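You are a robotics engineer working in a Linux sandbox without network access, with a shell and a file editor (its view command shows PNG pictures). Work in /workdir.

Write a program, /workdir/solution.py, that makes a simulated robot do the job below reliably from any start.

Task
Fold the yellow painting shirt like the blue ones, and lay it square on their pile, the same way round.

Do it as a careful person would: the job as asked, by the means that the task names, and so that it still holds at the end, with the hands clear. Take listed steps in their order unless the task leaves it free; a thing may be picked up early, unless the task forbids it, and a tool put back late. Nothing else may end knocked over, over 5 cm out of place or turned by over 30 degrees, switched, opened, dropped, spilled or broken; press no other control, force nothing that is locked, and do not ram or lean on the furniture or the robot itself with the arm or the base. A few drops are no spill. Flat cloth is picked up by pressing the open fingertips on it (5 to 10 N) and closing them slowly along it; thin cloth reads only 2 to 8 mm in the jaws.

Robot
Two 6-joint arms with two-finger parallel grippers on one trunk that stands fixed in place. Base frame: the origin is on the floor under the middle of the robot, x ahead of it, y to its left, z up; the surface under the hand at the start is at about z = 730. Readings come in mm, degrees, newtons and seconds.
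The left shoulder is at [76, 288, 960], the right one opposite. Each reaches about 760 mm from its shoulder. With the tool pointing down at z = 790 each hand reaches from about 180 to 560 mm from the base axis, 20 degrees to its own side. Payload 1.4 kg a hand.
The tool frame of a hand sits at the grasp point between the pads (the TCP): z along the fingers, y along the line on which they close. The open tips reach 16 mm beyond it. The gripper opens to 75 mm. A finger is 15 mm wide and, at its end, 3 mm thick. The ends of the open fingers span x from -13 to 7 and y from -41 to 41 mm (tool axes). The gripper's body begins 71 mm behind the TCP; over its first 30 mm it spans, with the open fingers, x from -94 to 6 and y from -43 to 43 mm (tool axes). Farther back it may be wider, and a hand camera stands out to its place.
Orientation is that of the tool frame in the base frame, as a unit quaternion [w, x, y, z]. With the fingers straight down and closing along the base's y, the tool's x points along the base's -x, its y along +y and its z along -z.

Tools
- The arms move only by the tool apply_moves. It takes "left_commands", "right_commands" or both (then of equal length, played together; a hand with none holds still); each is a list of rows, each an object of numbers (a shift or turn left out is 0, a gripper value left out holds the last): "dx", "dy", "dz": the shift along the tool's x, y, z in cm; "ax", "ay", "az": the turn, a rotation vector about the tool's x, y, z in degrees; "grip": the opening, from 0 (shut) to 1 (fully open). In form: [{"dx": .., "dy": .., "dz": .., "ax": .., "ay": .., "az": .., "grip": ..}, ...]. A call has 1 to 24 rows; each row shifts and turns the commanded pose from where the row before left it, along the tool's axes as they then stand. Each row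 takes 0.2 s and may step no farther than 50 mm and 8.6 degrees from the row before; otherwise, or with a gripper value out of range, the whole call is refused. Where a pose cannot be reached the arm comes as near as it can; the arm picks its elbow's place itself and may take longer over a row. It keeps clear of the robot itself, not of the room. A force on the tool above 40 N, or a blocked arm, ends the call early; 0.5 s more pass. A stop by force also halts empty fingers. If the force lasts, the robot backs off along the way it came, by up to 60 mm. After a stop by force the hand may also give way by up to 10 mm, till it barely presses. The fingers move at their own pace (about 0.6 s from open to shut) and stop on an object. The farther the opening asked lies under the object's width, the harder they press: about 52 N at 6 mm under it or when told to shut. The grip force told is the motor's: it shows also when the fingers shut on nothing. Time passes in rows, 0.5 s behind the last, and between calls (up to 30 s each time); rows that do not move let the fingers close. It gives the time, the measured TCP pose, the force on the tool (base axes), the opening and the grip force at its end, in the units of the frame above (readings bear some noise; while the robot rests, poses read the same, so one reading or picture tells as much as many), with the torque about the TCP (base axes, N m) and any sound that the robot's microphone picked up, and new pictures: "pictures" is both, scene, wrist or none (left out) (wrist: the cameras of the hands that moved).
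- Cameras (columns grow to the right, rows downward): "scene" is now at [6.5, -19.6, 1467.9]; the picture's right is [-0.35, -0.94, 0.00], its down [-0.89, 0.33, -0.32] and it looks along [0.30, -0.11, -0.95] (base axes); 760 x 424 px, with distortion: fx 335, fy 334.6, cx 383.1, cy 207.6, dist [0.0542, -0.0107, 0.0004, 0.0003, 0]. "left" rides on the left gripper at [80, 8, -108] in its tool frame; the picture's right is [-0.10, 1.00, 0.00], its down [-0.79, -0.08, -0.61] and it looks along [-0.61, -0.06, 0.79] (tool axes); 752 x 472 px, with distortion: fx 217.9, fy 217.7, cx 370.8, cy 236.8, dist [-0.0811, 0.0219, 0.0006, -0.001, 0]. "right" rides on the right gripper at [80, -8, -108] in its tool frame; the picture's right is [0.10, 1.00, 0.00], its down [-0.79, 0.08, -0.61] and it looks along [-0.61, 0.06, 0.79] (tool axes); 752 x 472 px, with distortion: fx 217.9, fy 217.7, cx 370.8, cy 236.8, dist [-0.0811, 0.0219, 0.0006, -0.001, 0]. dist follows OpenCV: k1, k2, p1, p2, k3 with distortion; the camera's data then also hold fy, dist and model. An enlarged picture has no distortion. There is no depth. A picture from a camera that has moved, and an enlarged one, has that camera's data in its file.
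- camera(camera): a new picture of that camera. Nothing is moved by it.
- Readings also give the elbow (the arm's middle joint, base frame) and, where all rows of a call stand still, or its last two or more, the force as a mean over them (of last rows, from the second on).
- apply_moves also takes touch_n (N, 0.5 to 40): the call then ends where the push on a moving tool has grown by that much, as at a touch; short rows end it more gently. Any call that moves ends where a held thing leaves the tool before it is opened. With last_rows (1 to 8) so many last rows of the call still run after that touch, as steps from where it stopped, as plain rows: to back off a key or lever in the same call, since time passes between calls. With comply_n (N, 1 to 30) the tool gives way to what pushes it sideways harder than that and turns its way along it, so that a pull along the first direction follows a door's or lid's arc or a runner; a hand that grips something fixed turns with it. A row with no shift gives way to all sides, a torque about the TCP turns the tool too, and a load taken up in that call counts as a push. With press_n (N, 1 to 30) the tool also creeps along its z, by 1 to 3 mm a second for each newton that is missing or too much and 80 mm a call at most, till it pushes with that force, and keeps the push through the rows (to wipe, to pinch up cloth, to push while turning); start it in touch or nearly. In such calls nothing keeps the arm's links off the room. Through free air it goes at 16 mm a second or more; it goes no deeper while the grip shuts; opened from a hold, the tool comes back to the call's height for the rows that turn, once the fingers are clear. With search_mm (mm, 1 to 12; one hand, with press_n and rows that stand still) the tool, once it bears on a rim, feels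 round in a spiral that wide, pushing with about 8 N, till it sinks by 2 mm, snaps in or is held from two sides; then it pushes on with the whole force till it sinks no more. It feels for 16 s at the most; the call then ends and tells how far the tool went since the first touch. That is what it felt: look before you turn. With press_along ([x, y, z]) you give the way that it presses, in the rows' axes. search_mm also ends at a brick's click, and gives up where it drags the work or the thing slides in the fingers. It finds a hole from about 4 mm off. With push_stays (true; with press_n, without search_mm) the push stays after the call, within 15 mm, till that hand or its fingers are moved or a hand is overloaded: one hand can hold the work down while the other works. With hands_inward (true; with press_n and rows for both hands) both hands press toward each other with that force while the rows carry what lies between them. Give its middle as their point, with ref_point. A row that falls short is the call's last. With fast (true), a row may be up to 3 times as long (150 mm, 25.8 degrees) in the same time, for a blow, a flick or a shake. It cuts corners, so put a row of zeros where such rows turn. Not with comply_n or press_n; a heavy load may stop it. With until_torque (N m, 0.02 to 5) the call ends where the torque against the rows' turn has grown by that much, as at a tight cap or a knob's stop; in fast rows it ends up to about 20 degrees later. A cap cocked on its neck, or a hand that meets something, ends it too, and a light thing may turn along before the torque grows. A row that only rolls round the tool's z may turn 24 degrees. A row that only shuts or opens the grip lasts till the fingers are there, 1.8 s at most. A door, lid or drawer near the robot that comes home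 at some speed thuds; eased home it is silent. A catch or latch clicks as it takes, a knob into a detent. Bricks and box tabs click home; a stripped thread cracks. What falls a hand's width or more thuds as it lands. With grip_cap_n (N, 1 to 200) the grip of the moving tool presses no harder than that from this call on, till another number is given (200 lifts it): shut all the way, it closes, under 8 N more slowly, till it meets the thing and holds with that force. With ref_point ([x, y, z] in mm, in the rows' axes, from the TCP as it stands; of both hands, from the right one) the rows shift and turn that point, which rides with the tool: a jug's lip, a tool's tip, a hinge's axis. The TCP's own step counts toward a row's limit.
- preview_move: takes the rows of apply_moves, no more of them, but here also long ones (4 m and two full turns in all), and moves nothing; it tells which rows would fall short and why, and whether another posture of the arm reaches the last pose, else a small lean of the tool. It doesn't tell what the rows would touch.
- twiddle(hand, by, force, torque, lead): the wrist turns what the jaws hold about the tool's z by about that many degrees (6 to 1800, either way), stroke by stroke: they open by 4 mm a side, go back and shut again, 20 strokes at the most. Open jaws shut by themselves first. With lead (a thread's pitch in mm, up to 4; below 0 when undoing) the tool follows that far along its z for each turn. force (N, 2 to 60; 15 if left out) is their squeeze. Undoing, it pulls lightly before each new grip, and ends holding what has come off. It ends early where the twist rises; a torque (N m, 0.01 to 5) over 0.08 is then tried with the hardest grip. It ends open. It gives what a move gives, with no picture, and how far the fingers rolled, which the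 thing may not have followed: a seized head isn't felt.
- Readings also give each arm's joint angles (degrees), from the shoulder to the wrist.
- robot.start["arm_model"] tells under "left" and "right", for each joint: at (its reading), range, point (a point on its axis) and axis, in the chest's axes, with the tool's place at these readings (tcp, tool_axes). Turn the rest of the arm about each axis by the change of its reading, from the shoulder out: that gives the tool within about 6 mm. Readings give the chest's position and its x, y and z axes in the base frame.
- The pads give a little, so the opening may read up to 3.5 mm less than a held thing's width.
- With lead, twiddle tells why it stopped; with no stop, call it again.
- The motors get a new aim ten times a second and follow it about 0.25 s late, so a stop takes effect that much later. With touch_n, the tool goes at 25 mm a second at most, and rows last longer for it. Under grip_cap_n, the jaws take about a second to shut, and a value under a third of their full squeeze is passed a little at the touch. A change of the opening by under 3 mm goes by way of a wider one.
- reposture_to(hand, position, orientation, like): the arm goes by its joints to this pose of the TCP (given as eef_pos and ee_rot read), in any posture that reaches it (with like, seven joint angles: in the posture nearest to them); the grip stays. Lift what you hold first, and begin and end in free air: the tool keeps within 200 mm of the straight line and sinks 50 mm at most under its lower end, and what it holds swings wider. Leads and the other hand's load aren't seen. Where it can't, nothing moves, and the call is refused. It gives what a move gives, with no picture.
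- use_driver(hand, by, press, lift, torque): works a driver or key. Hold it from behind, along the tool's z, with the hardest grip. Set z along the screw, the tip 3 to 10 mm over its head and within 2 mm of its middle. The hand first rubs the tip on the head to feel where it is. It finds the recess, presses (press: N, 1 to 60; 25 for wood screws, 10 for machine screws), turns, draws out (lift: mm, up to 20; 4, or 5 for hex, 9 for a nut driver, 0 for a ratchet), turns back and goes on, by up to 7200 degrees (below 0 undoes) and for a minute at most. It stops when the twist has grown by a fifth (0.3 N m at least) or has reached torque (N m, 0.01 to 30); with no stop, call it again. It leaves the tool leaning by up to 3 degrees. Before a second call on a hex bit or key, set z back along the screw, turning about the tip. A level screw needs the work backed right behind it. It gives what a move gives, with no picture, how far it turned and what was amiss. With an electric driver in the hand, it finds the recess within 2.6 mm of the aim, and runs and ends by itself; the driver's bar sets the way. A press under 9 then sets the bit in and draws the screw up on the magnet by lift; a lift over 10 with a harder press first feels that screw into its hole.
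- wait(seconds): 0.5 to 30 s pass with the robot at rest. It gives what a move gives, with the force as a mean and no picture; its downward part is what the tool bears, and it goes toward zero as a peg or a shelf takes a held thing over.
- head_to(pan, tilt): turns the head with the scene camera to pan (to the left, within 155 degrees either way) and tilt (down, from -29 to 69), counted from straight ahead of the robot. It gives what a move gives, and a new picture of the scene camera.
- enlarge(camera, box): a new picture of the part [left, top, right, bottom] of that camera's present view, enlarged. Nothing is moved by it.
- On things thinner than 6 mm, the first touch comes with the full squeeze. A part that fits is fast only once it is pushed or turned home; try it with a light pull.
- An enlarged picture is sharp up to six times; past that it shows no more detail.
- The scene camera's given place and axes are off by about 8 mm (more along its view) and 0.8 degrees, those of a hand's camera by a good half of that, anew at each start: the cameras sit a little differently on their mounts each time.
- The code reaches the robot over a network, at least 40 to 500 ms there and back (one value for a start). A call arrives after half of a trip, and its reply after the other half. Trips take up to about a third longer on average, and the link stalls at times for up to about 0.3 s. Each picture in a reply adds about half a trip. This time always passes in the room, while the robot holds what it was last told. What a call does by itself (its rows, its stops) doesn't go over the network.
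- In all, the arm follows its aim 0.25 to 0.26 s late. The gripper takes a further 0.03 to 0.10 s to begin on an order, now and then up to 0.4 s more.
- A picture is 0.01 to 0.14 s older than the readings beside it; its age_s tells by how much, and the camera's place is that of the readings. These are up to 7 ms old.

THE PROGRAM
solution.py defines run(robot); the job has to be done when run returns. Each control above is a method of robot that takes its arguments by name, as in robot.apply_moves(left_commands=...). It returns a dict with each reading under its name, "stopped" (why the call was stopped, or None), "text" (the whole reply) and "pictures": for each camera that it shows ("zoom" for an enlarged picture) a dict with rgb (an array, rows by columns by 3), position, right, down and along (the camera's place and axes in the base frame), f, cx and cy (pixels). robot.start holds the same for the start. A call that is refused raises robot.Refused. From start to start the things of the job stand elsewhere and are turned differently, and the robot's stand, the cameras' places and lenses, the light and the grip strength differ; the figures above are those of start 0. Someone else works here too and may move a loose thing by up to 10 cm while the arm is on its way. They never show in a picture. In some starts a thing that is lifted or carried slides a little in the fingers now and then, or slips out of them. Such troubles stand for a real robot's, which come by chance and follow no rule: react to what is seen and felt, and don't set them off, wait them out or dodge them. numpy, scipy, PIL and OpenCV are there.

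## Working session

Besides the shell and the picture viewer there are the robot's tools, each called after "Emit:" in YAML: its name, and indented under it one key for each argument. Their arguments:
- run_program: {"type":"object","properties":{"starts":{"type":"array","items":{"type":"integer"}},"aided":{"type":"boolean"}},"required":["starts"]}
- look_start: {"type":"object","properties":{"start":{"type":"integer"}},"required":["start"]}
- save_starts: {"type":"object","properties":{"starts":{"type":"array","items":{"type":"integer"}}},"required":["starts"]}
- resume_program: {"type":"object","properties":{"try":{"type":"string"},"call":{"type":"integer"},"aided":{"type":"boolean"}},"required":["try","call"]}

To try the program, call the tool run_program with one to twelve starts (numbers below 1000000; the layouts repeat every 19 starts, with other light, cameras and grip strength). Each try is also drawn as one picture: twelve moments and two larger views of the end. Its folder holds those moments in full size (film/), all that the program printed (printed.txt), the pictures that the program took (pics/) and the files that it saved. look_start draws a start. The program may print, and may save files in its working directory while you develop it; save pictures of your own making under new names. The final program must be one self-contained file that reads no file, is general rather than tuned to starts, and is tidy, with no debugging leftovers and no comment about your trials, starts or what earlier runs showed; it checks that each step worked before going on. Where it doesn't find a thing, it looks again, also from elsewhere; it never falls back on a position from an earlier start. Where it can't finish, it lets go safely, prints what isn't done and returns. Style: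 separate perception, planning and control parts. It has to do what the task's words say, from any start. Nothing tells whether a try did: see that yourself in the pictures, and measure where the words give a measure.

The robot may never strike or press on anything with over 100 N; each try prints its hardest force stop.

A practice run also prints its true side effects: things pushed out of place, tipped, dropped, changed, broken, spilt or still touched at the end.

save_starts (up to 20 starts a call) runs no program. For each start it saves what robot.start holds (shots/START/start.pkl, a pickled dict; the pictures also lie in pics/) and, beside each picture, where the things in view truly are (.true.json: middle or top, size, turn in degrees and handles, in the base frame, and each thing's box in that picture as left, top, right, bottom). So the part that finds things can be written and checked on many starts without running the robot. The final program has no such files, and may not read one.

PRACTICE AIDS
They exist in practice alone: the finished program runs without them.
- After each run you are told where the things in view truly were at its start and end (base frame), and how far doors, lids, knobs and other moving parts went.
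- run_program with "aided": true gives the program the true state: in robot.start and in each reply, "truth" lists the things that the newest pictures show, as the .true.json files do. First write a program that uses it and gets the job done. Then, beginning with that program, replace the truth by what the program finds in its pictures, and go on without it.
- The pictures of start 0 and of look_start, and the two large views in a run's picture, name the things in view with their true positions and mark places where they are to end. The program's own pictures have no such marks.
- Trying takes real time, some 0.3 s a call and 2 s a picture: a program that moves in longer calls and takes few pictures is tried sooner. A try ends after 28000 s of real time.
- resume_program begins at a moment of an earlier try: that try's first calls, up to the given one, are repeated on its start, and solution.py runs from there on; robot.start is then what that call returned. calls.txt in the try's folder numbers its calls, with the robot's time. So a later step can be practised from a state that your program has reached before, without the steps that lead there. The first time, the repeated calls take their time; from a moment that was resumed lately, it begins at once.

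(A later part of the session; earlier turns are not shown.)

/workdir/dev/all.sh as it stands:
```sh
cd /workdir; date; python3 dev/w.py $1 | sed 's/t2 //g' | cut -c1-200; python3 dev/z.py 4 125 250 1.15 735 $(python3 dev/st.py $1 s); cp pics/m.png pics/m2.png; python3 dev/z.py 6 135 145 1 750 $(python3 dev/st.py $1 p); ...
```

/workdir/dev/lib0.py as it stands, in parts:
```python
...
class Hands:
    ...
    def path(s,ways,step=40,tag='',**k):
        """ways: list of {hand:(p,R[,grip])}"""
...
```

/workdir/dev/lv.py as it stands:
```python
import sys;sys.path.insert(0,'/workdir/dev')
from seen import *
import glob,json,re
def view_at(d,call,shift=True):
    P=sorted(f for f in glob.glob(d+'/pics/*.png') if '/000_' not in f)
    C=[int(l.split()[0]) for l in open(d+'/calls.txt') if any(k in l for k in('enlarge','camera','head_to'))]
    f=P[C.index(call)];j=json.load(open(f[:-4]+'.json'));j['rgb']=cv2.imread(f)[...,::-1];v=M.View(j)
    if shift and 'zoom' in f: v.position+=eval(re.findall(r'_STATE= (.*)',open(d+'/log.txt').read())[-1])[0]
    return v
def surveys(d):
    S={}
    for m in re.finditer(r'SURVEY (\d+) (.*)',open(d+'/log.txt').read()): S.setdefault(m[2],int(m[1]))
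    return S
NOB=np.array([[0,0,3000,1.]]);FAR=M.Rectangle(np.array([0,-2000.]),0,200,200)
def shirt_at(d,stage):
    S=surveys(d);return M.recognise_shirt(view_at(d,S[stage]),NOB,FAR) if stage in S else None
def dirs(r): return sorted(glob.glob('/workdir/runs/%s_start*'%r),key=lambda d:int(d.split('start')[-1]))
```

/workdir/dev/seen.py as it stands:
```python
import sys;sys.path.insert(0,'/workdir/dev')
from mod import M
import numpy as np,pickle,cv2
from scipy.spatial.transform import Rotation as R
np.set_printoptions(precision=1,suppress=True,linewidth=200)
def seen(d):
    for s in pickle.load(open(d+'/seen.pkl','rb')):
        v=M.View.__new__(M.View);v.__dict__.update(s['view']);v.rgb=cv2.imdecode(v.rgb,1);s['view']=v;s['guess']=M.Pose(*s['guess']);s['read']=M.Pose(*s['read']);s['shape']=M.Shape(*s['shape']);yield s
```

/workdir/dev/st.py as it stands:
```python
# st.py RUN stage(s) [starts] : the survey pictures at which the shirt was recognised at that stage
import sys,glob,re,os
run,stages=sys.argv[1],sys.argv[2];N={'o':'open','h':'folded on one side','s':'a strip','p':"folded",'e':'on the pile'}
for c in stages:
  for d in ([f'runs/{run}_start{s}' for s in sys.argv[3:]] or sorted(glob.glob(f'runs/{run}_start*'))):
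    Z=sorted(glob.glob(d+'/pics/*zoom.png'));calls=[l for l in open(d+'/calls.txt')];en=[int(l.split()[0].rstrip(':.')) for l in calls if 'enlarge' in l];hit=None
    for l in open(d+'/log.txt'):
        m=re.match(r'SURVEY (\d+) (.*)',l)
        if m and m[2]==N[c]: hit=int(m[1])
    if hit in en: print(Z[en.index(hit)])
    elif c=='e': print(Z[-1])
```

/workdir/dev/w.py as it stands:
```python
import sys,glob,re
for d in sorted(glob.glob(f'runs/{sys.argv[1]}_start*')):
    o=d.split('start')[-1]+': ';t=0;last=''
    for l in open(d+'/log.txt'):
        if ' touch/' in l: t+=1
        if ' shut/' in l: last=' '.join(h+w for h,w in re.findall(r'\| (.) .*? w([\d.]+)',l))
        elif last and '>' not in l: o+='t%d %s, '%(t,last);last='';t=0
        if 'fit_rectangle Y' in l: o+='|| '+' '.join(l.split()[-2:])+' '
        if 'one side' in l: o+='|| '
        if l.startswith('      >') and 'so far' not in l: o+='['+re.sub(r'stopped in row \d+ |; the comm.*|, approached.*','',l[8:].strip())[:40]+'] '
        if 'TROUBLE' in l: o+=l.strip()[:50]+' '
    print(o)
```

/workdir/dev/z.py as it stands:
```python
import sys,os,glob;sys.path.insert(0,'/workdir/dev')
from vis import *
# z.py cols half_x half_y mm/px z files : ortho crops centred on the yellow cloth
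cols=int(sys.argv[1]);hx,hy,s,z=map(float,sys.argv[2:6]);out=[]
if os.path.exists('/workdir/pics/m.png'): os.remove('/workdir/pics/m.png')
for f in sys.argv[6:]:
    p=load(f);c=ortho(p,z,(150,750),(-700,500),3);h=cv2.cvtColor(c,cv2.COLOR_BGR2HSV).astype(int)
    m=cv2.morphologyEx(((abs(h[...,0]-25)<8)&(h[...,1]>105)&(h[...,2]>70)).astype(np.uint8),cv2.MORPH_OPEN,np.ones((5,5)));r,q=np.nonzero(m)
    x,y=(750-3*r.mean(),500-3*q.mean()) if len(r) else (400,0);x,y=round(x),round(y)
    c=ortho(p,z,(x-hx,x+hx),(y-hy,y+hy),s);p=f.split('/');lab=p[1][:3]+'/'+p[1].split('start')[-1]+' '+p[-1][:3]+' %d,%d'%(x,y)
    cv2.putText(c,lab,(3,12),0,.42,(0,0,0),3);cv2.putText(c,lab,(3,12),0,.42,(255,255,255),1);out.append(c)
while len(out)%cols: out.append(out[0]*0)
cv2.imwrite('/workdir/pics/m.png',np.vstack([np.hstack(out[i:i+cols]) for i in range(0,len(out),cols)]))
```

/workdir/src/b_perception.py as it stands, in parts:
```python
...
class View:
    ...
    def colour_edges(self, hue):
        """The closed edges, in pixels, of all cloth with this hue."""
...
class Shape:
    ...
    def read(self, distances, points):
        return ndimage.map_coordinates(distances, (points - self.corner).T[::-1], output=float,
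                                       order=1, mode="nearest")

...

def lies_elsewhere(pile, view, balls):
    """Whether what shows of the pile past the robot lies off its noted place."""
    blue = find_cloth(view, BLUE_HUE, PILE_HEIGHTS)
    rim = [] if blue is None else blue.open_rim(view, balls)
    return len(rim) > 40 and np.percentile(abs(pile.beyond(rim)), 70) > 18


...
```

View /workdir/pics/m.png

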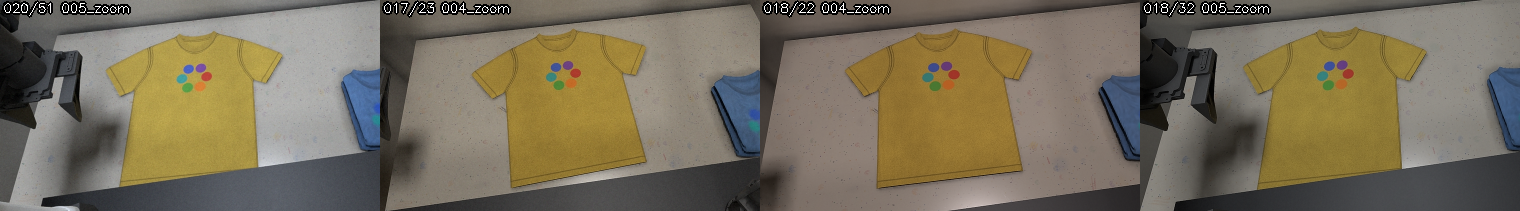

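Emit:
run_program:
  starts: [201,202,203,204,205,206,207,208,209,210,211,214]

```text
start 201: the program ran to its end; ended at 222 s after 105 calls; force stops 0; side effects: none; picture: runs/029_start201/film.png
truly, at the start (base frame, mm): yellow painting shirt middle [443.0, 35.0, 732.0], its own corners (two of the hem, then the upper outer ends) [[226.0, 220.0, 732.0], [199.0, -112.0, 732.0], [537.0, -225.0, 733.0], [578.0, 278.0, 733.0]], the middle of its top edge [645.0, 19.0, 732.0], 100% lying open; folded painting shirt middle [358.0, -383.0, 761.0], turned -89.0 degrees; folded painting shirt middle [356.0, -380.0, 740.0], turned -91.0 degrees
truly, at the end (base frame, mm): yellow painting shirt middle [344.0, -382.0, 784.0], its own corners (two of the hem, then the upper outer ends) [[437.0, -353.0, 788.0], [439.0, -395.0, 780.0], [388.0, -343.0, 795.0], [316.0, -372.0, 776.0]], the middle of its top edge [451.0, -370.0, 779.0], 25% lying open; folded painting shirt middle [358.0, -383.0, 761.0], turned -89.0 degrees; folded painting shirt middle [356.0, -380.0, 740.0], turned -91.0 degrees
truly, parts that move: door lever turns from 0 (shut) to 40 (open) degrees: -0 at the start, -0 to -0 on the way, -0 at the end
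Looking again: the pile was moved
Done: the shirt lies folded on the pile.

start 202: the program ran to its end; ended at 175 s after 88 calls; force stops 0; side effects: none; picture: runs/029_start202/film.png
truly, at the start (base frame, mm): yellow painting shirt middle [443.0, -54.0, 732.0], its own corners (two of the hem, then the upper outer ends) [[187.0, 71.0, 732.0], [243.0, -257.0, 732.0], [599.0, -283.0, 733.0], [513.0, 214.0, 733.0]], the middle of its top edge [643.0, -20.0, 732.0], 100% lying open; folded painting shirt middle [358.0, -483.0, 761.0], turned -89.0 degrees; folded painting shirt middle [356.0, -480.0, 740.0], turned -91.0 degrees
truly, at the end (base frame, mm): yellow painting shirt middle [344.0, -476.0, 785.0], its own corners (two of the hem, then the upper outer ends) [[427.0, -458.0, 786.0], [430.0, -494.0, 785.0], [393.0, -442.0, 792.0], [355.0, -493.0, 776.0]], the middle of its top edge [449.0, -474.0, 773.0], 27% lying open; folded painting shirt middle [357.0, -483.0, 761.0], turned -89.0 degrees; folded painting shirt middle [356.0, -480.0, 740.0], turned -91.0 degrees
truly, parts that move: door lever turns from 0 (shut) to 40 (open) degrees: -0 at the start, -0 to -0 on the way, -0 at the end
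Done: the shirt lies folded on the pile.

start 203: the program ran to its end; ended at 185 s after 95 calls; force stops 0; side effects: none; picture: runs/029_start203/film.png
truly, at the start (base frame, mm): yellow painting shirt middle [414.0, 172.0, 732.0], its own corners (two of the hem, then the upper outer ends) [[190.0, 347.0, 732.0], [176.0, 15.0, 732.0], [519.0, -85.0, 733.0], [539.0, 419.0, 733.0]], the middle of its top edge [617.0, 163.0, 732.0], 100% lying open; folded painting shirt middle [308.0, -333.0, 761.0], turned -89.0 degrees; folded painting shirt middle [306.0, -330.0, 740.0], turned -91.0 degrees
truly, at the end (base frame, mm): yellow painting shirt middle [288.0, -334.0, 785.0], its own corners (two of the hem, then the upper outer ends) [[361.0, -299.0, 779.0], [364.0, -328.0, 780.0], [331.0, -281.0, 796.0], [281.0, -272.0, 782.0]], the middle of its top edge [407.0, -337.0, 773.0], 27% lying open; folded painting shirt middle [308.0, -333.0, 761.0], turned -89.0 degrees; folded painting shirt middle [306.0, -330.0, 740.0], turned -91.0 degrees
truly, parts that move: door lever turns from 0 (shut) to 40 (open) degrees: -0 at the start, -0 to -0 on the way, -0 at the end
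Done: the shirt lies folded on the pile.

start 204: the program ran to its end; ended at 179 s after 88 calls; force stops 0; side effects: none; picture: runs/029_start204/film.png
truly, at the start (base frame, mm): yellow painting shirt middle [470.0, 62.0, 732.0], its own corners (two of the hem, then the upper outer ends) [[217.0, 193.0, 732.0], [265.0, -136.0, 732.0], [620.0, -171.0, 733.0], [547.0, 328.0, 733.0]], the middle of its top edge [671.0, 91.0, 732.0], 100% lying open; folded painting shirt middle [358.0, -383.0, 761.0], turned -89.0 degrees; folded painting shirt middle [356.0, -380.0, 740.0], turned -91.0 degrees
truly, at the end (base frame, mm): yellow painting shirt middle [339.0, -375.0, 784.0], its own corners (two of the hem, then the upper outer ends) [[419.0, -341.0, 782.0], [422.0, -376.0, 780.0], [380.0, -329.0, 789.0], [360.0, -343.0, 782.0]], the middle of its top edge [452.0, -360.0, 773.0], 26% lying open; folded painting shirt middle [358.0, -383.0, 761.0], turned -89.0 degrees; folded painting shirt middle [356.0, -380.0, 740.0], turned -91.0 degrees
truly, parts that move: door lever turns from 0 (shut) to 40 (open) degrees: -0 at the start, -0 to -0 on the way, -0 at the end
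Done: the shirt lies folded on the pile.

start 205: the program ran to its end; ended at 220 s after 89 calls; force stops 0; side effects: none; picture: runs/029_start205/film.png
truly, at the start (base frame, mm): yellow painting shirt middle [409.0, 33.0, 732.0], its own corners (two of the hem, then the upper outer ends) [[184.0, 208.0, 732.0], [171.0, -125.0, 732.0], [514.0, -224.0, 733.0], [534.0, 280.0, 733.0]], the middle of its top edge [612.0, 25.0, 732.0], 100% lying open; folded painting shirt middle [358.0, -433.0, 761.0], turned -89.0 degrees; folded painting shirt middle [356.0, -430.0, 740.0], turned -91.0 degrees
truly, at the end (base frame, mm): yellow painting shirt middle [346.0, -429.0, 784.0], its own corners (two of the hem, then the upper outer ends) [[439.0, -412.0, 787.0], [439.0, -441.0, 783.0], [398.0, -387.0, 787.0], [291.0, -384.0, 786.0]], the middle of its top edge [458.0, -435.0, 774.0], 27% lying open; folded painting shirt middle [358.0, -433.0, 761.0], turned -89.0 degrees; folded painting shirt middle [356.0, -430.0, 740.0], turned -91.0 degrees
truly, parts that move: door lever turns from 0 (shut) to 40 (open) degrees: -0 at the start, -0 to -0 on the way, -0 at the end
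Done: the shirt lies folded on the pile.

start 206: the program ran to its end; ended at 317 s after 164 calls; force stops 0; side effects: none; picture: runs/029_start206/film.png
truly, at the start (base frame, mm): yellow painting shirt middle [502.0, 52.0, 732.0], its own corners (two of the hem, then the upper outer ends) [[302.0, 255.0, 732.0], [246.0, -73.0, 732.0], [572.0, -216.0, 732.0], [658.0, 281.0, 733.0]], the middle of its top edge [702.0, 17.0, 732.0], 100% lying open; folded painting shirt middle [408.0, -383.0, 761.0], turned -89.0 degrees; folded painting shirt middle [406.0, -380.0, 740.0], turned -91.0 degrees
truly, at the end (base frame, mm): yellow painting shirt middle [481.0, 24.0, 743.0], its own corners (two of the hem, then the upper outer ends) [[450.0, 101.0, 740.0], [489.0, 105.0, 739.0], [418.0, 59.0, 745.0], [457.0, 33.0, 745.0]], the middle of its top edge [465.0, 137.0, 732.0], 26% lying open; folded painting shirt middle [406.0, -380.0, 740.0], turned -91.0 degrees; folded painting shirt middle [408.0, -383.0, 761.0], turned -89.0 degrees
truly, parts that move: door lever turns from 0 (shut) to 40 (open) degrees: -0 at the start, -0 to -0 on the way, -0 at the end
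Looking again: the pile was moved
Looking again: the pile was moved
Looking again: the pile was moved
Looking again: the pile was moved
Looking again: the pile was moved
Looking again: the pile was moved
Not done: the shirt is folded, and not on the pile

start 207: the program ran to its end; ended at 186 s after 88 calls; force stops 0; side effects: none; picture: runs/029_start207/film.png
truly, at the start (base frame, mm): yellow painting shirt middle [460.0, 155.0, 732.0], its own corners (two of the hem, then the upper outer ends) [[240.0, 336.0, 732.0], [219.0, 4.0, 732.0], [559.0, -104.0, 733.0], [591.0, 400.0, 733.0]], the middle of its top edge [663.0, 143.0, 732.0], 100% lying open; folded painting shirt middle [358.0, -333.0, 761.0], turned -89.0 degrees; folded painting shirt middle [356.0, -330.0, 740.0], turned -91.0 degrees
truly, at the end (base frame, mm): yellow painting shirt middle [343.0, -338.0, 783.0], its own corners (two of the hem, then the upper outer ends) [[432.0, -317.0, 780.0], [448.0, -334.0, 781.0], [373.0, -297.0, 792.0], [346.0, -294.0, 781.0]], the middle of its top edge [449.0, -359.0, 785.0], 27% lying open; folded painting shirt middle [358.0, -333.0, 761.0], turned -89.0 degrees; folded painting shirt middle [356.0, -330.0, 740.0], turned -91.0 degrees
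truly, parts that move: door lever turns from 0 (shut) to 40 (open) degrees: -0 at the start, -0 to -0 on the way, -0 at the end
Done: the shirt lies folded on the pile.

start 208: the program ran to its end; ended at 334 s after 164 calls; force stops 0; side effects: none; picture: runs/029_start208/film.png
truly, at the start (base frame, mm): yellow painting shirt middle [480.0, 33.0, 732.0], its own corners (two of the hem, then the upper outer ends) [[263.0, 219.0, 732.0], [235.0, -113.0, 732.0], [573.0, -228.0, 733.0], [616.0, 275.0, 733.0]], the middle of its top edge [682.0, 16.0, 732.0], 100% lying open; folded painting shirt middle [358.0, -433.0, 761.0], turned -89.0 degrees; folded painting shirt middle [356.0, -430.0, 740.0], turned -91.0 degrees
truly, at the end (base frame, mm): yellow painting shirt middle [479.0, 12.0, 743.0], its own corners (two of the hem, then the upper outer ends) [[455.0, 88.0, 745.0], [506.0, 94.0, 737.0], [411.0, 48.0, 752.0], [478.0, -3.0, 735.0]], the middle of its top edge [449.0, 130.0, 732.0], 27% lying open; folded painting shirt middle [356.0, -430.0, 740.0], turned -91.0 degrees; folded painting shirt middle [358.0, -433.0, 761.0], turned -89.0 degrees
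truly, parts that move: door lever turns from 0 (shut) to 40 (open) degrees: -0 at the start, -0 to -0 on the way, -0 at the end
Looking again: the pile was moved
Looking again: the pile was moved
Looking again: the pile was moved
Looking again: the pile was moved
Looking again: the pile was moved
Looking again: the pile was moved
Not done: the shirt is folded, and not on the pile

start 209: the program ran to its end; ended at 193 s after 90 calls; force stops 0; side effects: none; picture: runs/029_start209/film.png
truly, at the start (base frame, mm): yellow painting shirt middle [406.0, -83.0, 732.0], its own corners (two of the hem, then the upper outer ends) [[167.0, 73.0, 732.0], [182.0, -260.0, 732.0], [532.0, -330.0, 733.0], [509.0, 174.0, 733.0]], the middle of its top edge [609.0, -74.0, 732.0], 100% lying open; folded painting shirt middle [308.0, -483.0, 761.0], turned -89.0 degrees; folded painting shirt middle [306.0, -480.0, 740.0], turned -91.0 degrees
truly, at the end (base frame, mm): yellow painting shirt middle [294.0, -481.0, 784.0], its own corners (two of the hem, then the upper outer ends) [[369.0, -451.0, 781.0], [371.0, -493.0, 782.0], [347.0, -432.0, 787.0], [325.0, -514.0, 781.0]], the middle of its top edge [410.0, -474.0, 773.0], 27% lying open; folded painting shirt middle [307.0, -483.0, 761.0], turned -89.0 degrees; folded painting shirt middle [306.0, -480.0, 740.0], turned -91.0 degrees
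truly, parts that move: door lever turns from 0 (shut) to 40 (open) degrees: -0 at the start, -0 to -0 on the way, -0 at the end
Done: the shirt lies folded on the pile.

start 210: the program ran to its end; ended at 174 s after 89 calls; force stops 0; side effects: none; picture: runs/029_start210/film.png
truly, at the start (base frame, mm): yellow painting shirt middle [416.0, 80.0, 732.0], its own corners (two of the hem, then the upper outer ends) [[196.0, 262.0, 732.0], [174.0, -70.0, 732.0], [514.0, -179.0, 733.0], [547.0, 324.0, 733.0]], the middle of its top edge [619.0, 67.0, 732.0], 100% lying open; folded painting shirt middle [308.0, -383.0, 761.0], turned -89.0 degrees; folded painting shirt middle [306.0, -380.0, 740.0], turned -91.0 degrees
truly, at the end (base frame, mm): yellow painting shirt middle [302.0, -382.0, 785.0], its own corners (two of the hem, then the upper outer ends) [[393.0, -366.0, 781.0], [364.0, -411.0, 786.0], [341.0, -333.0, 790.0], [317.0, -350.0, 780.0]], the middle of its top edge [409.0, -389.0, 773.0], 25% lying open; folded painting shirt middle [308.0, -383.0, 761.0], turned -89.0 degrees; folded painting shirt middle [306.0, -380.0, 740.0], turned -91.0 degrees
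truly, parts that move: door lever turns from 0 (shut) to 40 (open) degrees: -0 at the start, -0 to -0 on the way, -0 at the end
Done: the shirt lies folded on the pile.

start 211: the program ran to its end; ended at 203 s after 93 calls; force stops 0; side effects: none; picture: runs/029_start211/film.png
truly, at the start (base frame, mm): yellow painting shirt middle [470.0, -23.0, 732.0], its own corners (two of the hem, then the upper outer ends) [[263.0, 173.0, 732.0], [218.0, -156.0, 732.0], [549.0, -289.0, 733.0], [618.0, 211.0, 733.0]], the middle of its top edge [671.0, -51.0, 732.0], 100% lying open; folded painting shirt middle [358.0, -483.0, 761.0], turned -89.0 degrees; folded painting shirt middle [356.0, -480.0, 740.0], turned -91.0 degrees
truly, at the end (base frame, mm): yellow painting shirt middle [339.0, -475.0, 783.0], its own corners (two of the hem, then the upper outer ends) [[403.0, -451.0, 779.0], [407.0, -498.0, 783.0], [394.0, -425.0, 787.0], [369.0, -501.0, 781.0]], the middle of its top edge [459.0, -474.0, 775.0], 29% lying open; door lever middle [39.0, 501.0, 1021.0], turned to -0.0 degrees (shut 0.0, open 40.0); folded painting shirt middle [357.0, -483.0, 761.0], turned -89.0 degrees; folded painting shirt middle [356.0, -480.0, 740.0], turned -91.0 degrees
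truly, parts that move: door lever turns from 0 (shut) to 40 (open) degrees: -0 at the start, -0 to -0 on the way, -0 at the end
Done: the shirt lies folded on the pile.

start 214: the program ran to its end; ended at 291 s after 163 calls; force stops 0; side effects: none; picture: runs/029_start214/film.png
truly, at the start (base frame, mm): yellow painting shirt middle [488.0, 108.0, 732.0], its own corners (two of the hem, then the upper outer ends) [[242.0, 251.0, 732.0], [274.0, -80.0, 732.0], [626.0, -133.0, 733.0], [578.0, 370.0, 733.0]], the middle of its top edge [690.0, 127.0, 732.0], 100% lying open; folded painting shirt middle [408.0, -383.0, 761.0], turned -89.0 degrees; folded painting shirt middle [406.0, -380.0, 740.0], turned -91.0 degrees
truly, at the end (base frame, mm): yellow painting shirt middle [476.0, 16.0, 742.0], its own corners (two of the hem, then the upper outer ends) [[493.0, 96.0, 739.0], [531.0, 100.0, 735.0], [434.0, 66.0, 747.0], [485.0, 8.0, 735.0]], the middle of its top edge [494.0, 129.0, 732.0], 27% lying open; folded painting shirt middle [408.0, -383.0, 761.0], turned -89.0 degrees; folded painting shirt middle [406.0, -380.0, 740.0], turned -91.0 degrees
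truly, parts that move: door lever turns from 0 (shut) to 40 (open) degrees: -0 at the start, -0 to -0 on the way, -0 at the end
Looking again: the pile was moved
Looking again: the pile was moved
Looking again: the pile was moved
Looking again: the pile was moved
Looking again: the pile was moved
Looking again: the pile was moved
Not done: the shirt is folded, and not on the pile
```

```bash
cd /workdir && for d in runs/029_*; do echo $d $(grep -m1 lies_elsewhere $d/log.txt); done; cat > dev/p3.py <<'E'
import sys;sys.path.insert(0,'/workdir/dev')
from lv import *
out=[]
for d in dirs('029'):
    L=open(d+'/log.txt').read().split('\n');i=[k for k,l in enumerate(L) if 'lies_elsewhere' in l][0]
    n=[int(l.split()[0]) for l in L[:i] if l[:1].isdigit()][-1]+1
    v=view_at(d,n);im=v.rgb[...,::-1].copy()
    for e in v.colour_edges(M.BLUE_HUE): cv2.polylines(im,[e.astype(np.int32)],True,(0,0,255),1)
    im=cv2.resize(im,(380,212));cv2.putText(im,d[-3:],(3,12),0,.45,(0,255,255),1);out.append(im)
cv2.imwrite('/workdir/pics/m3.png',np.vstack([np.hstack(out[i:i+4]) for i in range(0,12,4)]))
E
python3 dev/p3.py; sh dev/all.sh 029
```

```text
runs/029_start201 lies_elsewhere True area 5842 n 41 [ 1.7 33.6 35.2]
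runs/029_start202 lies_elsewhere False area 29761 n 112 [ 1.8 3.1 11.8]
runs/029_start203 lies_elsewhere False area 11782 n 65 [ 0.6 7. 48.6]
runs/029_start204 lies_elsewhere False area 7224 n 52 [ 2.9 7.8 31.7]
runs/029_start205 lies_elsewhere False area 14110 n 93 [ 1.8 6.8 38.3]
runs/029_start206 lies_elsewhere True area 6005 n 57 [ 1.2 19.7 35.1]
runs/029_start207 lies_elsewhere False area 8047 n 96 [ 5.4 16.1 48.8]
runs/029_start208 lies_elsewhere True area 14751 n 131 [ 5.4 32.7 67.4]
runs/029_start209 lies_elsewhere False area 27608 n 105 [ 2.2 3.6 10.8]
runs/029_start210 lies_elsewhere False area 8640 n 44 [1.5 2.6 7.2]
runs/029_start211 lies_elsewhere False area 28781 n 114 [ 1.8 2.8 26.5]
runs/029_start214 lies_elsewhere True area 7931 n 73 [ 1.8 19.4 36.8]
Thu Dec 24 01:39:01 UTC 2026
201: l4.1 r3.4, || || l4.1 r3.2, || h-97.9 424x175 l2.2 r3.6, || h86.0 205x179 l8.3 r4.4, TROUBLE the pile was moved || h85.3 205x174 l7.8 r4.9, || h1.6 199x180 
202: l3.7 r3.5, || || l4.0 r4.2, || h-99.8 423x172 l2.6 r2.8, || h81.3 205x187 l7.7 r6.2, || h-2.0 204x194 
203: l4.2 r3.6, || || l3.6 r3.9, || h-96.9 420x170 l1.8 r3.9, l2.7, || h87.3 219x181 l7.2 r6.3, || h5.1 210x178 
204: l3.8 r3.5, || || l4.5 r3.8, || h-97.7 423x173 l3.5 r3.1, || h87.7 218x181 l8.0 r4.9, || h6.6 204x179 
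205: l3.7 r3.3, || || l4.1 r3.7, || h-99.3 419x174 l2.2 r3.7, || h85.3 208x187 l6.7 r6.3, || h-2.2 202x190 
206: l4.0 r3.2, || || l3.4 r4.0, || h-100.9 428x174 l3.2 r3.4, || h85.8 217x179 l7.2 r6.5, TROUBLE the pile was moved || h87.3 211x177 l7.0 r7.4, TROUBLE the pile was moved || h89.3 210x177 l7.6 r6.7,
207: l4.0 r3.2, || || l3.4 r3.2, || h-97.4 425x173 l2.3 r3.8, || h89.2 201x190 l7.7 r6.3, || h0.7 200x189 
208: l4.1 r3.5, || || l3.5 r3.0, || h-101.0 422x163 l2.5 r3.7, || h85.5 224x175 l7.6 r7.6, TROUBLE the pile was moved || h88.2 218x178 l6.4 r7.8, TROUBLE the pile was moved || h91.2 218x179 l7.1 r6.9,
209: l3.4 r3.4, || || l4.4 r3.6, || h-99.0 423x174 l4.4 r3.4, || h84.9 224x179 l7.6 r6.1, || h4.2 214x187 
210: l3.6 r3.0, || || l3.2 r3.6, || h-99.6 423x176 l2.9 r3.2, || h83.9 211x179 l7.6 r4.6, || h-0.7 199x180 
211: l3.8 r3.8, || || l3.4 r3.4, || h-101.0 428x172 l1.5 r3.4, l4.9, || h82.1 226x181 l8.0 r6.8, || h3.6 213x179 
214: l3.1 r3.4, || || l4.1 r2.4, || h-99.2 423x175 l2.7 r3.1, || h80.0 212x186 l7.1 r7.8, TROUBLE the pile was moved || h80.6 209x183 l6.8 r7.1, TROUBLE the pile was moved || h80.0 209x184 l6.8 r7.1, 
```

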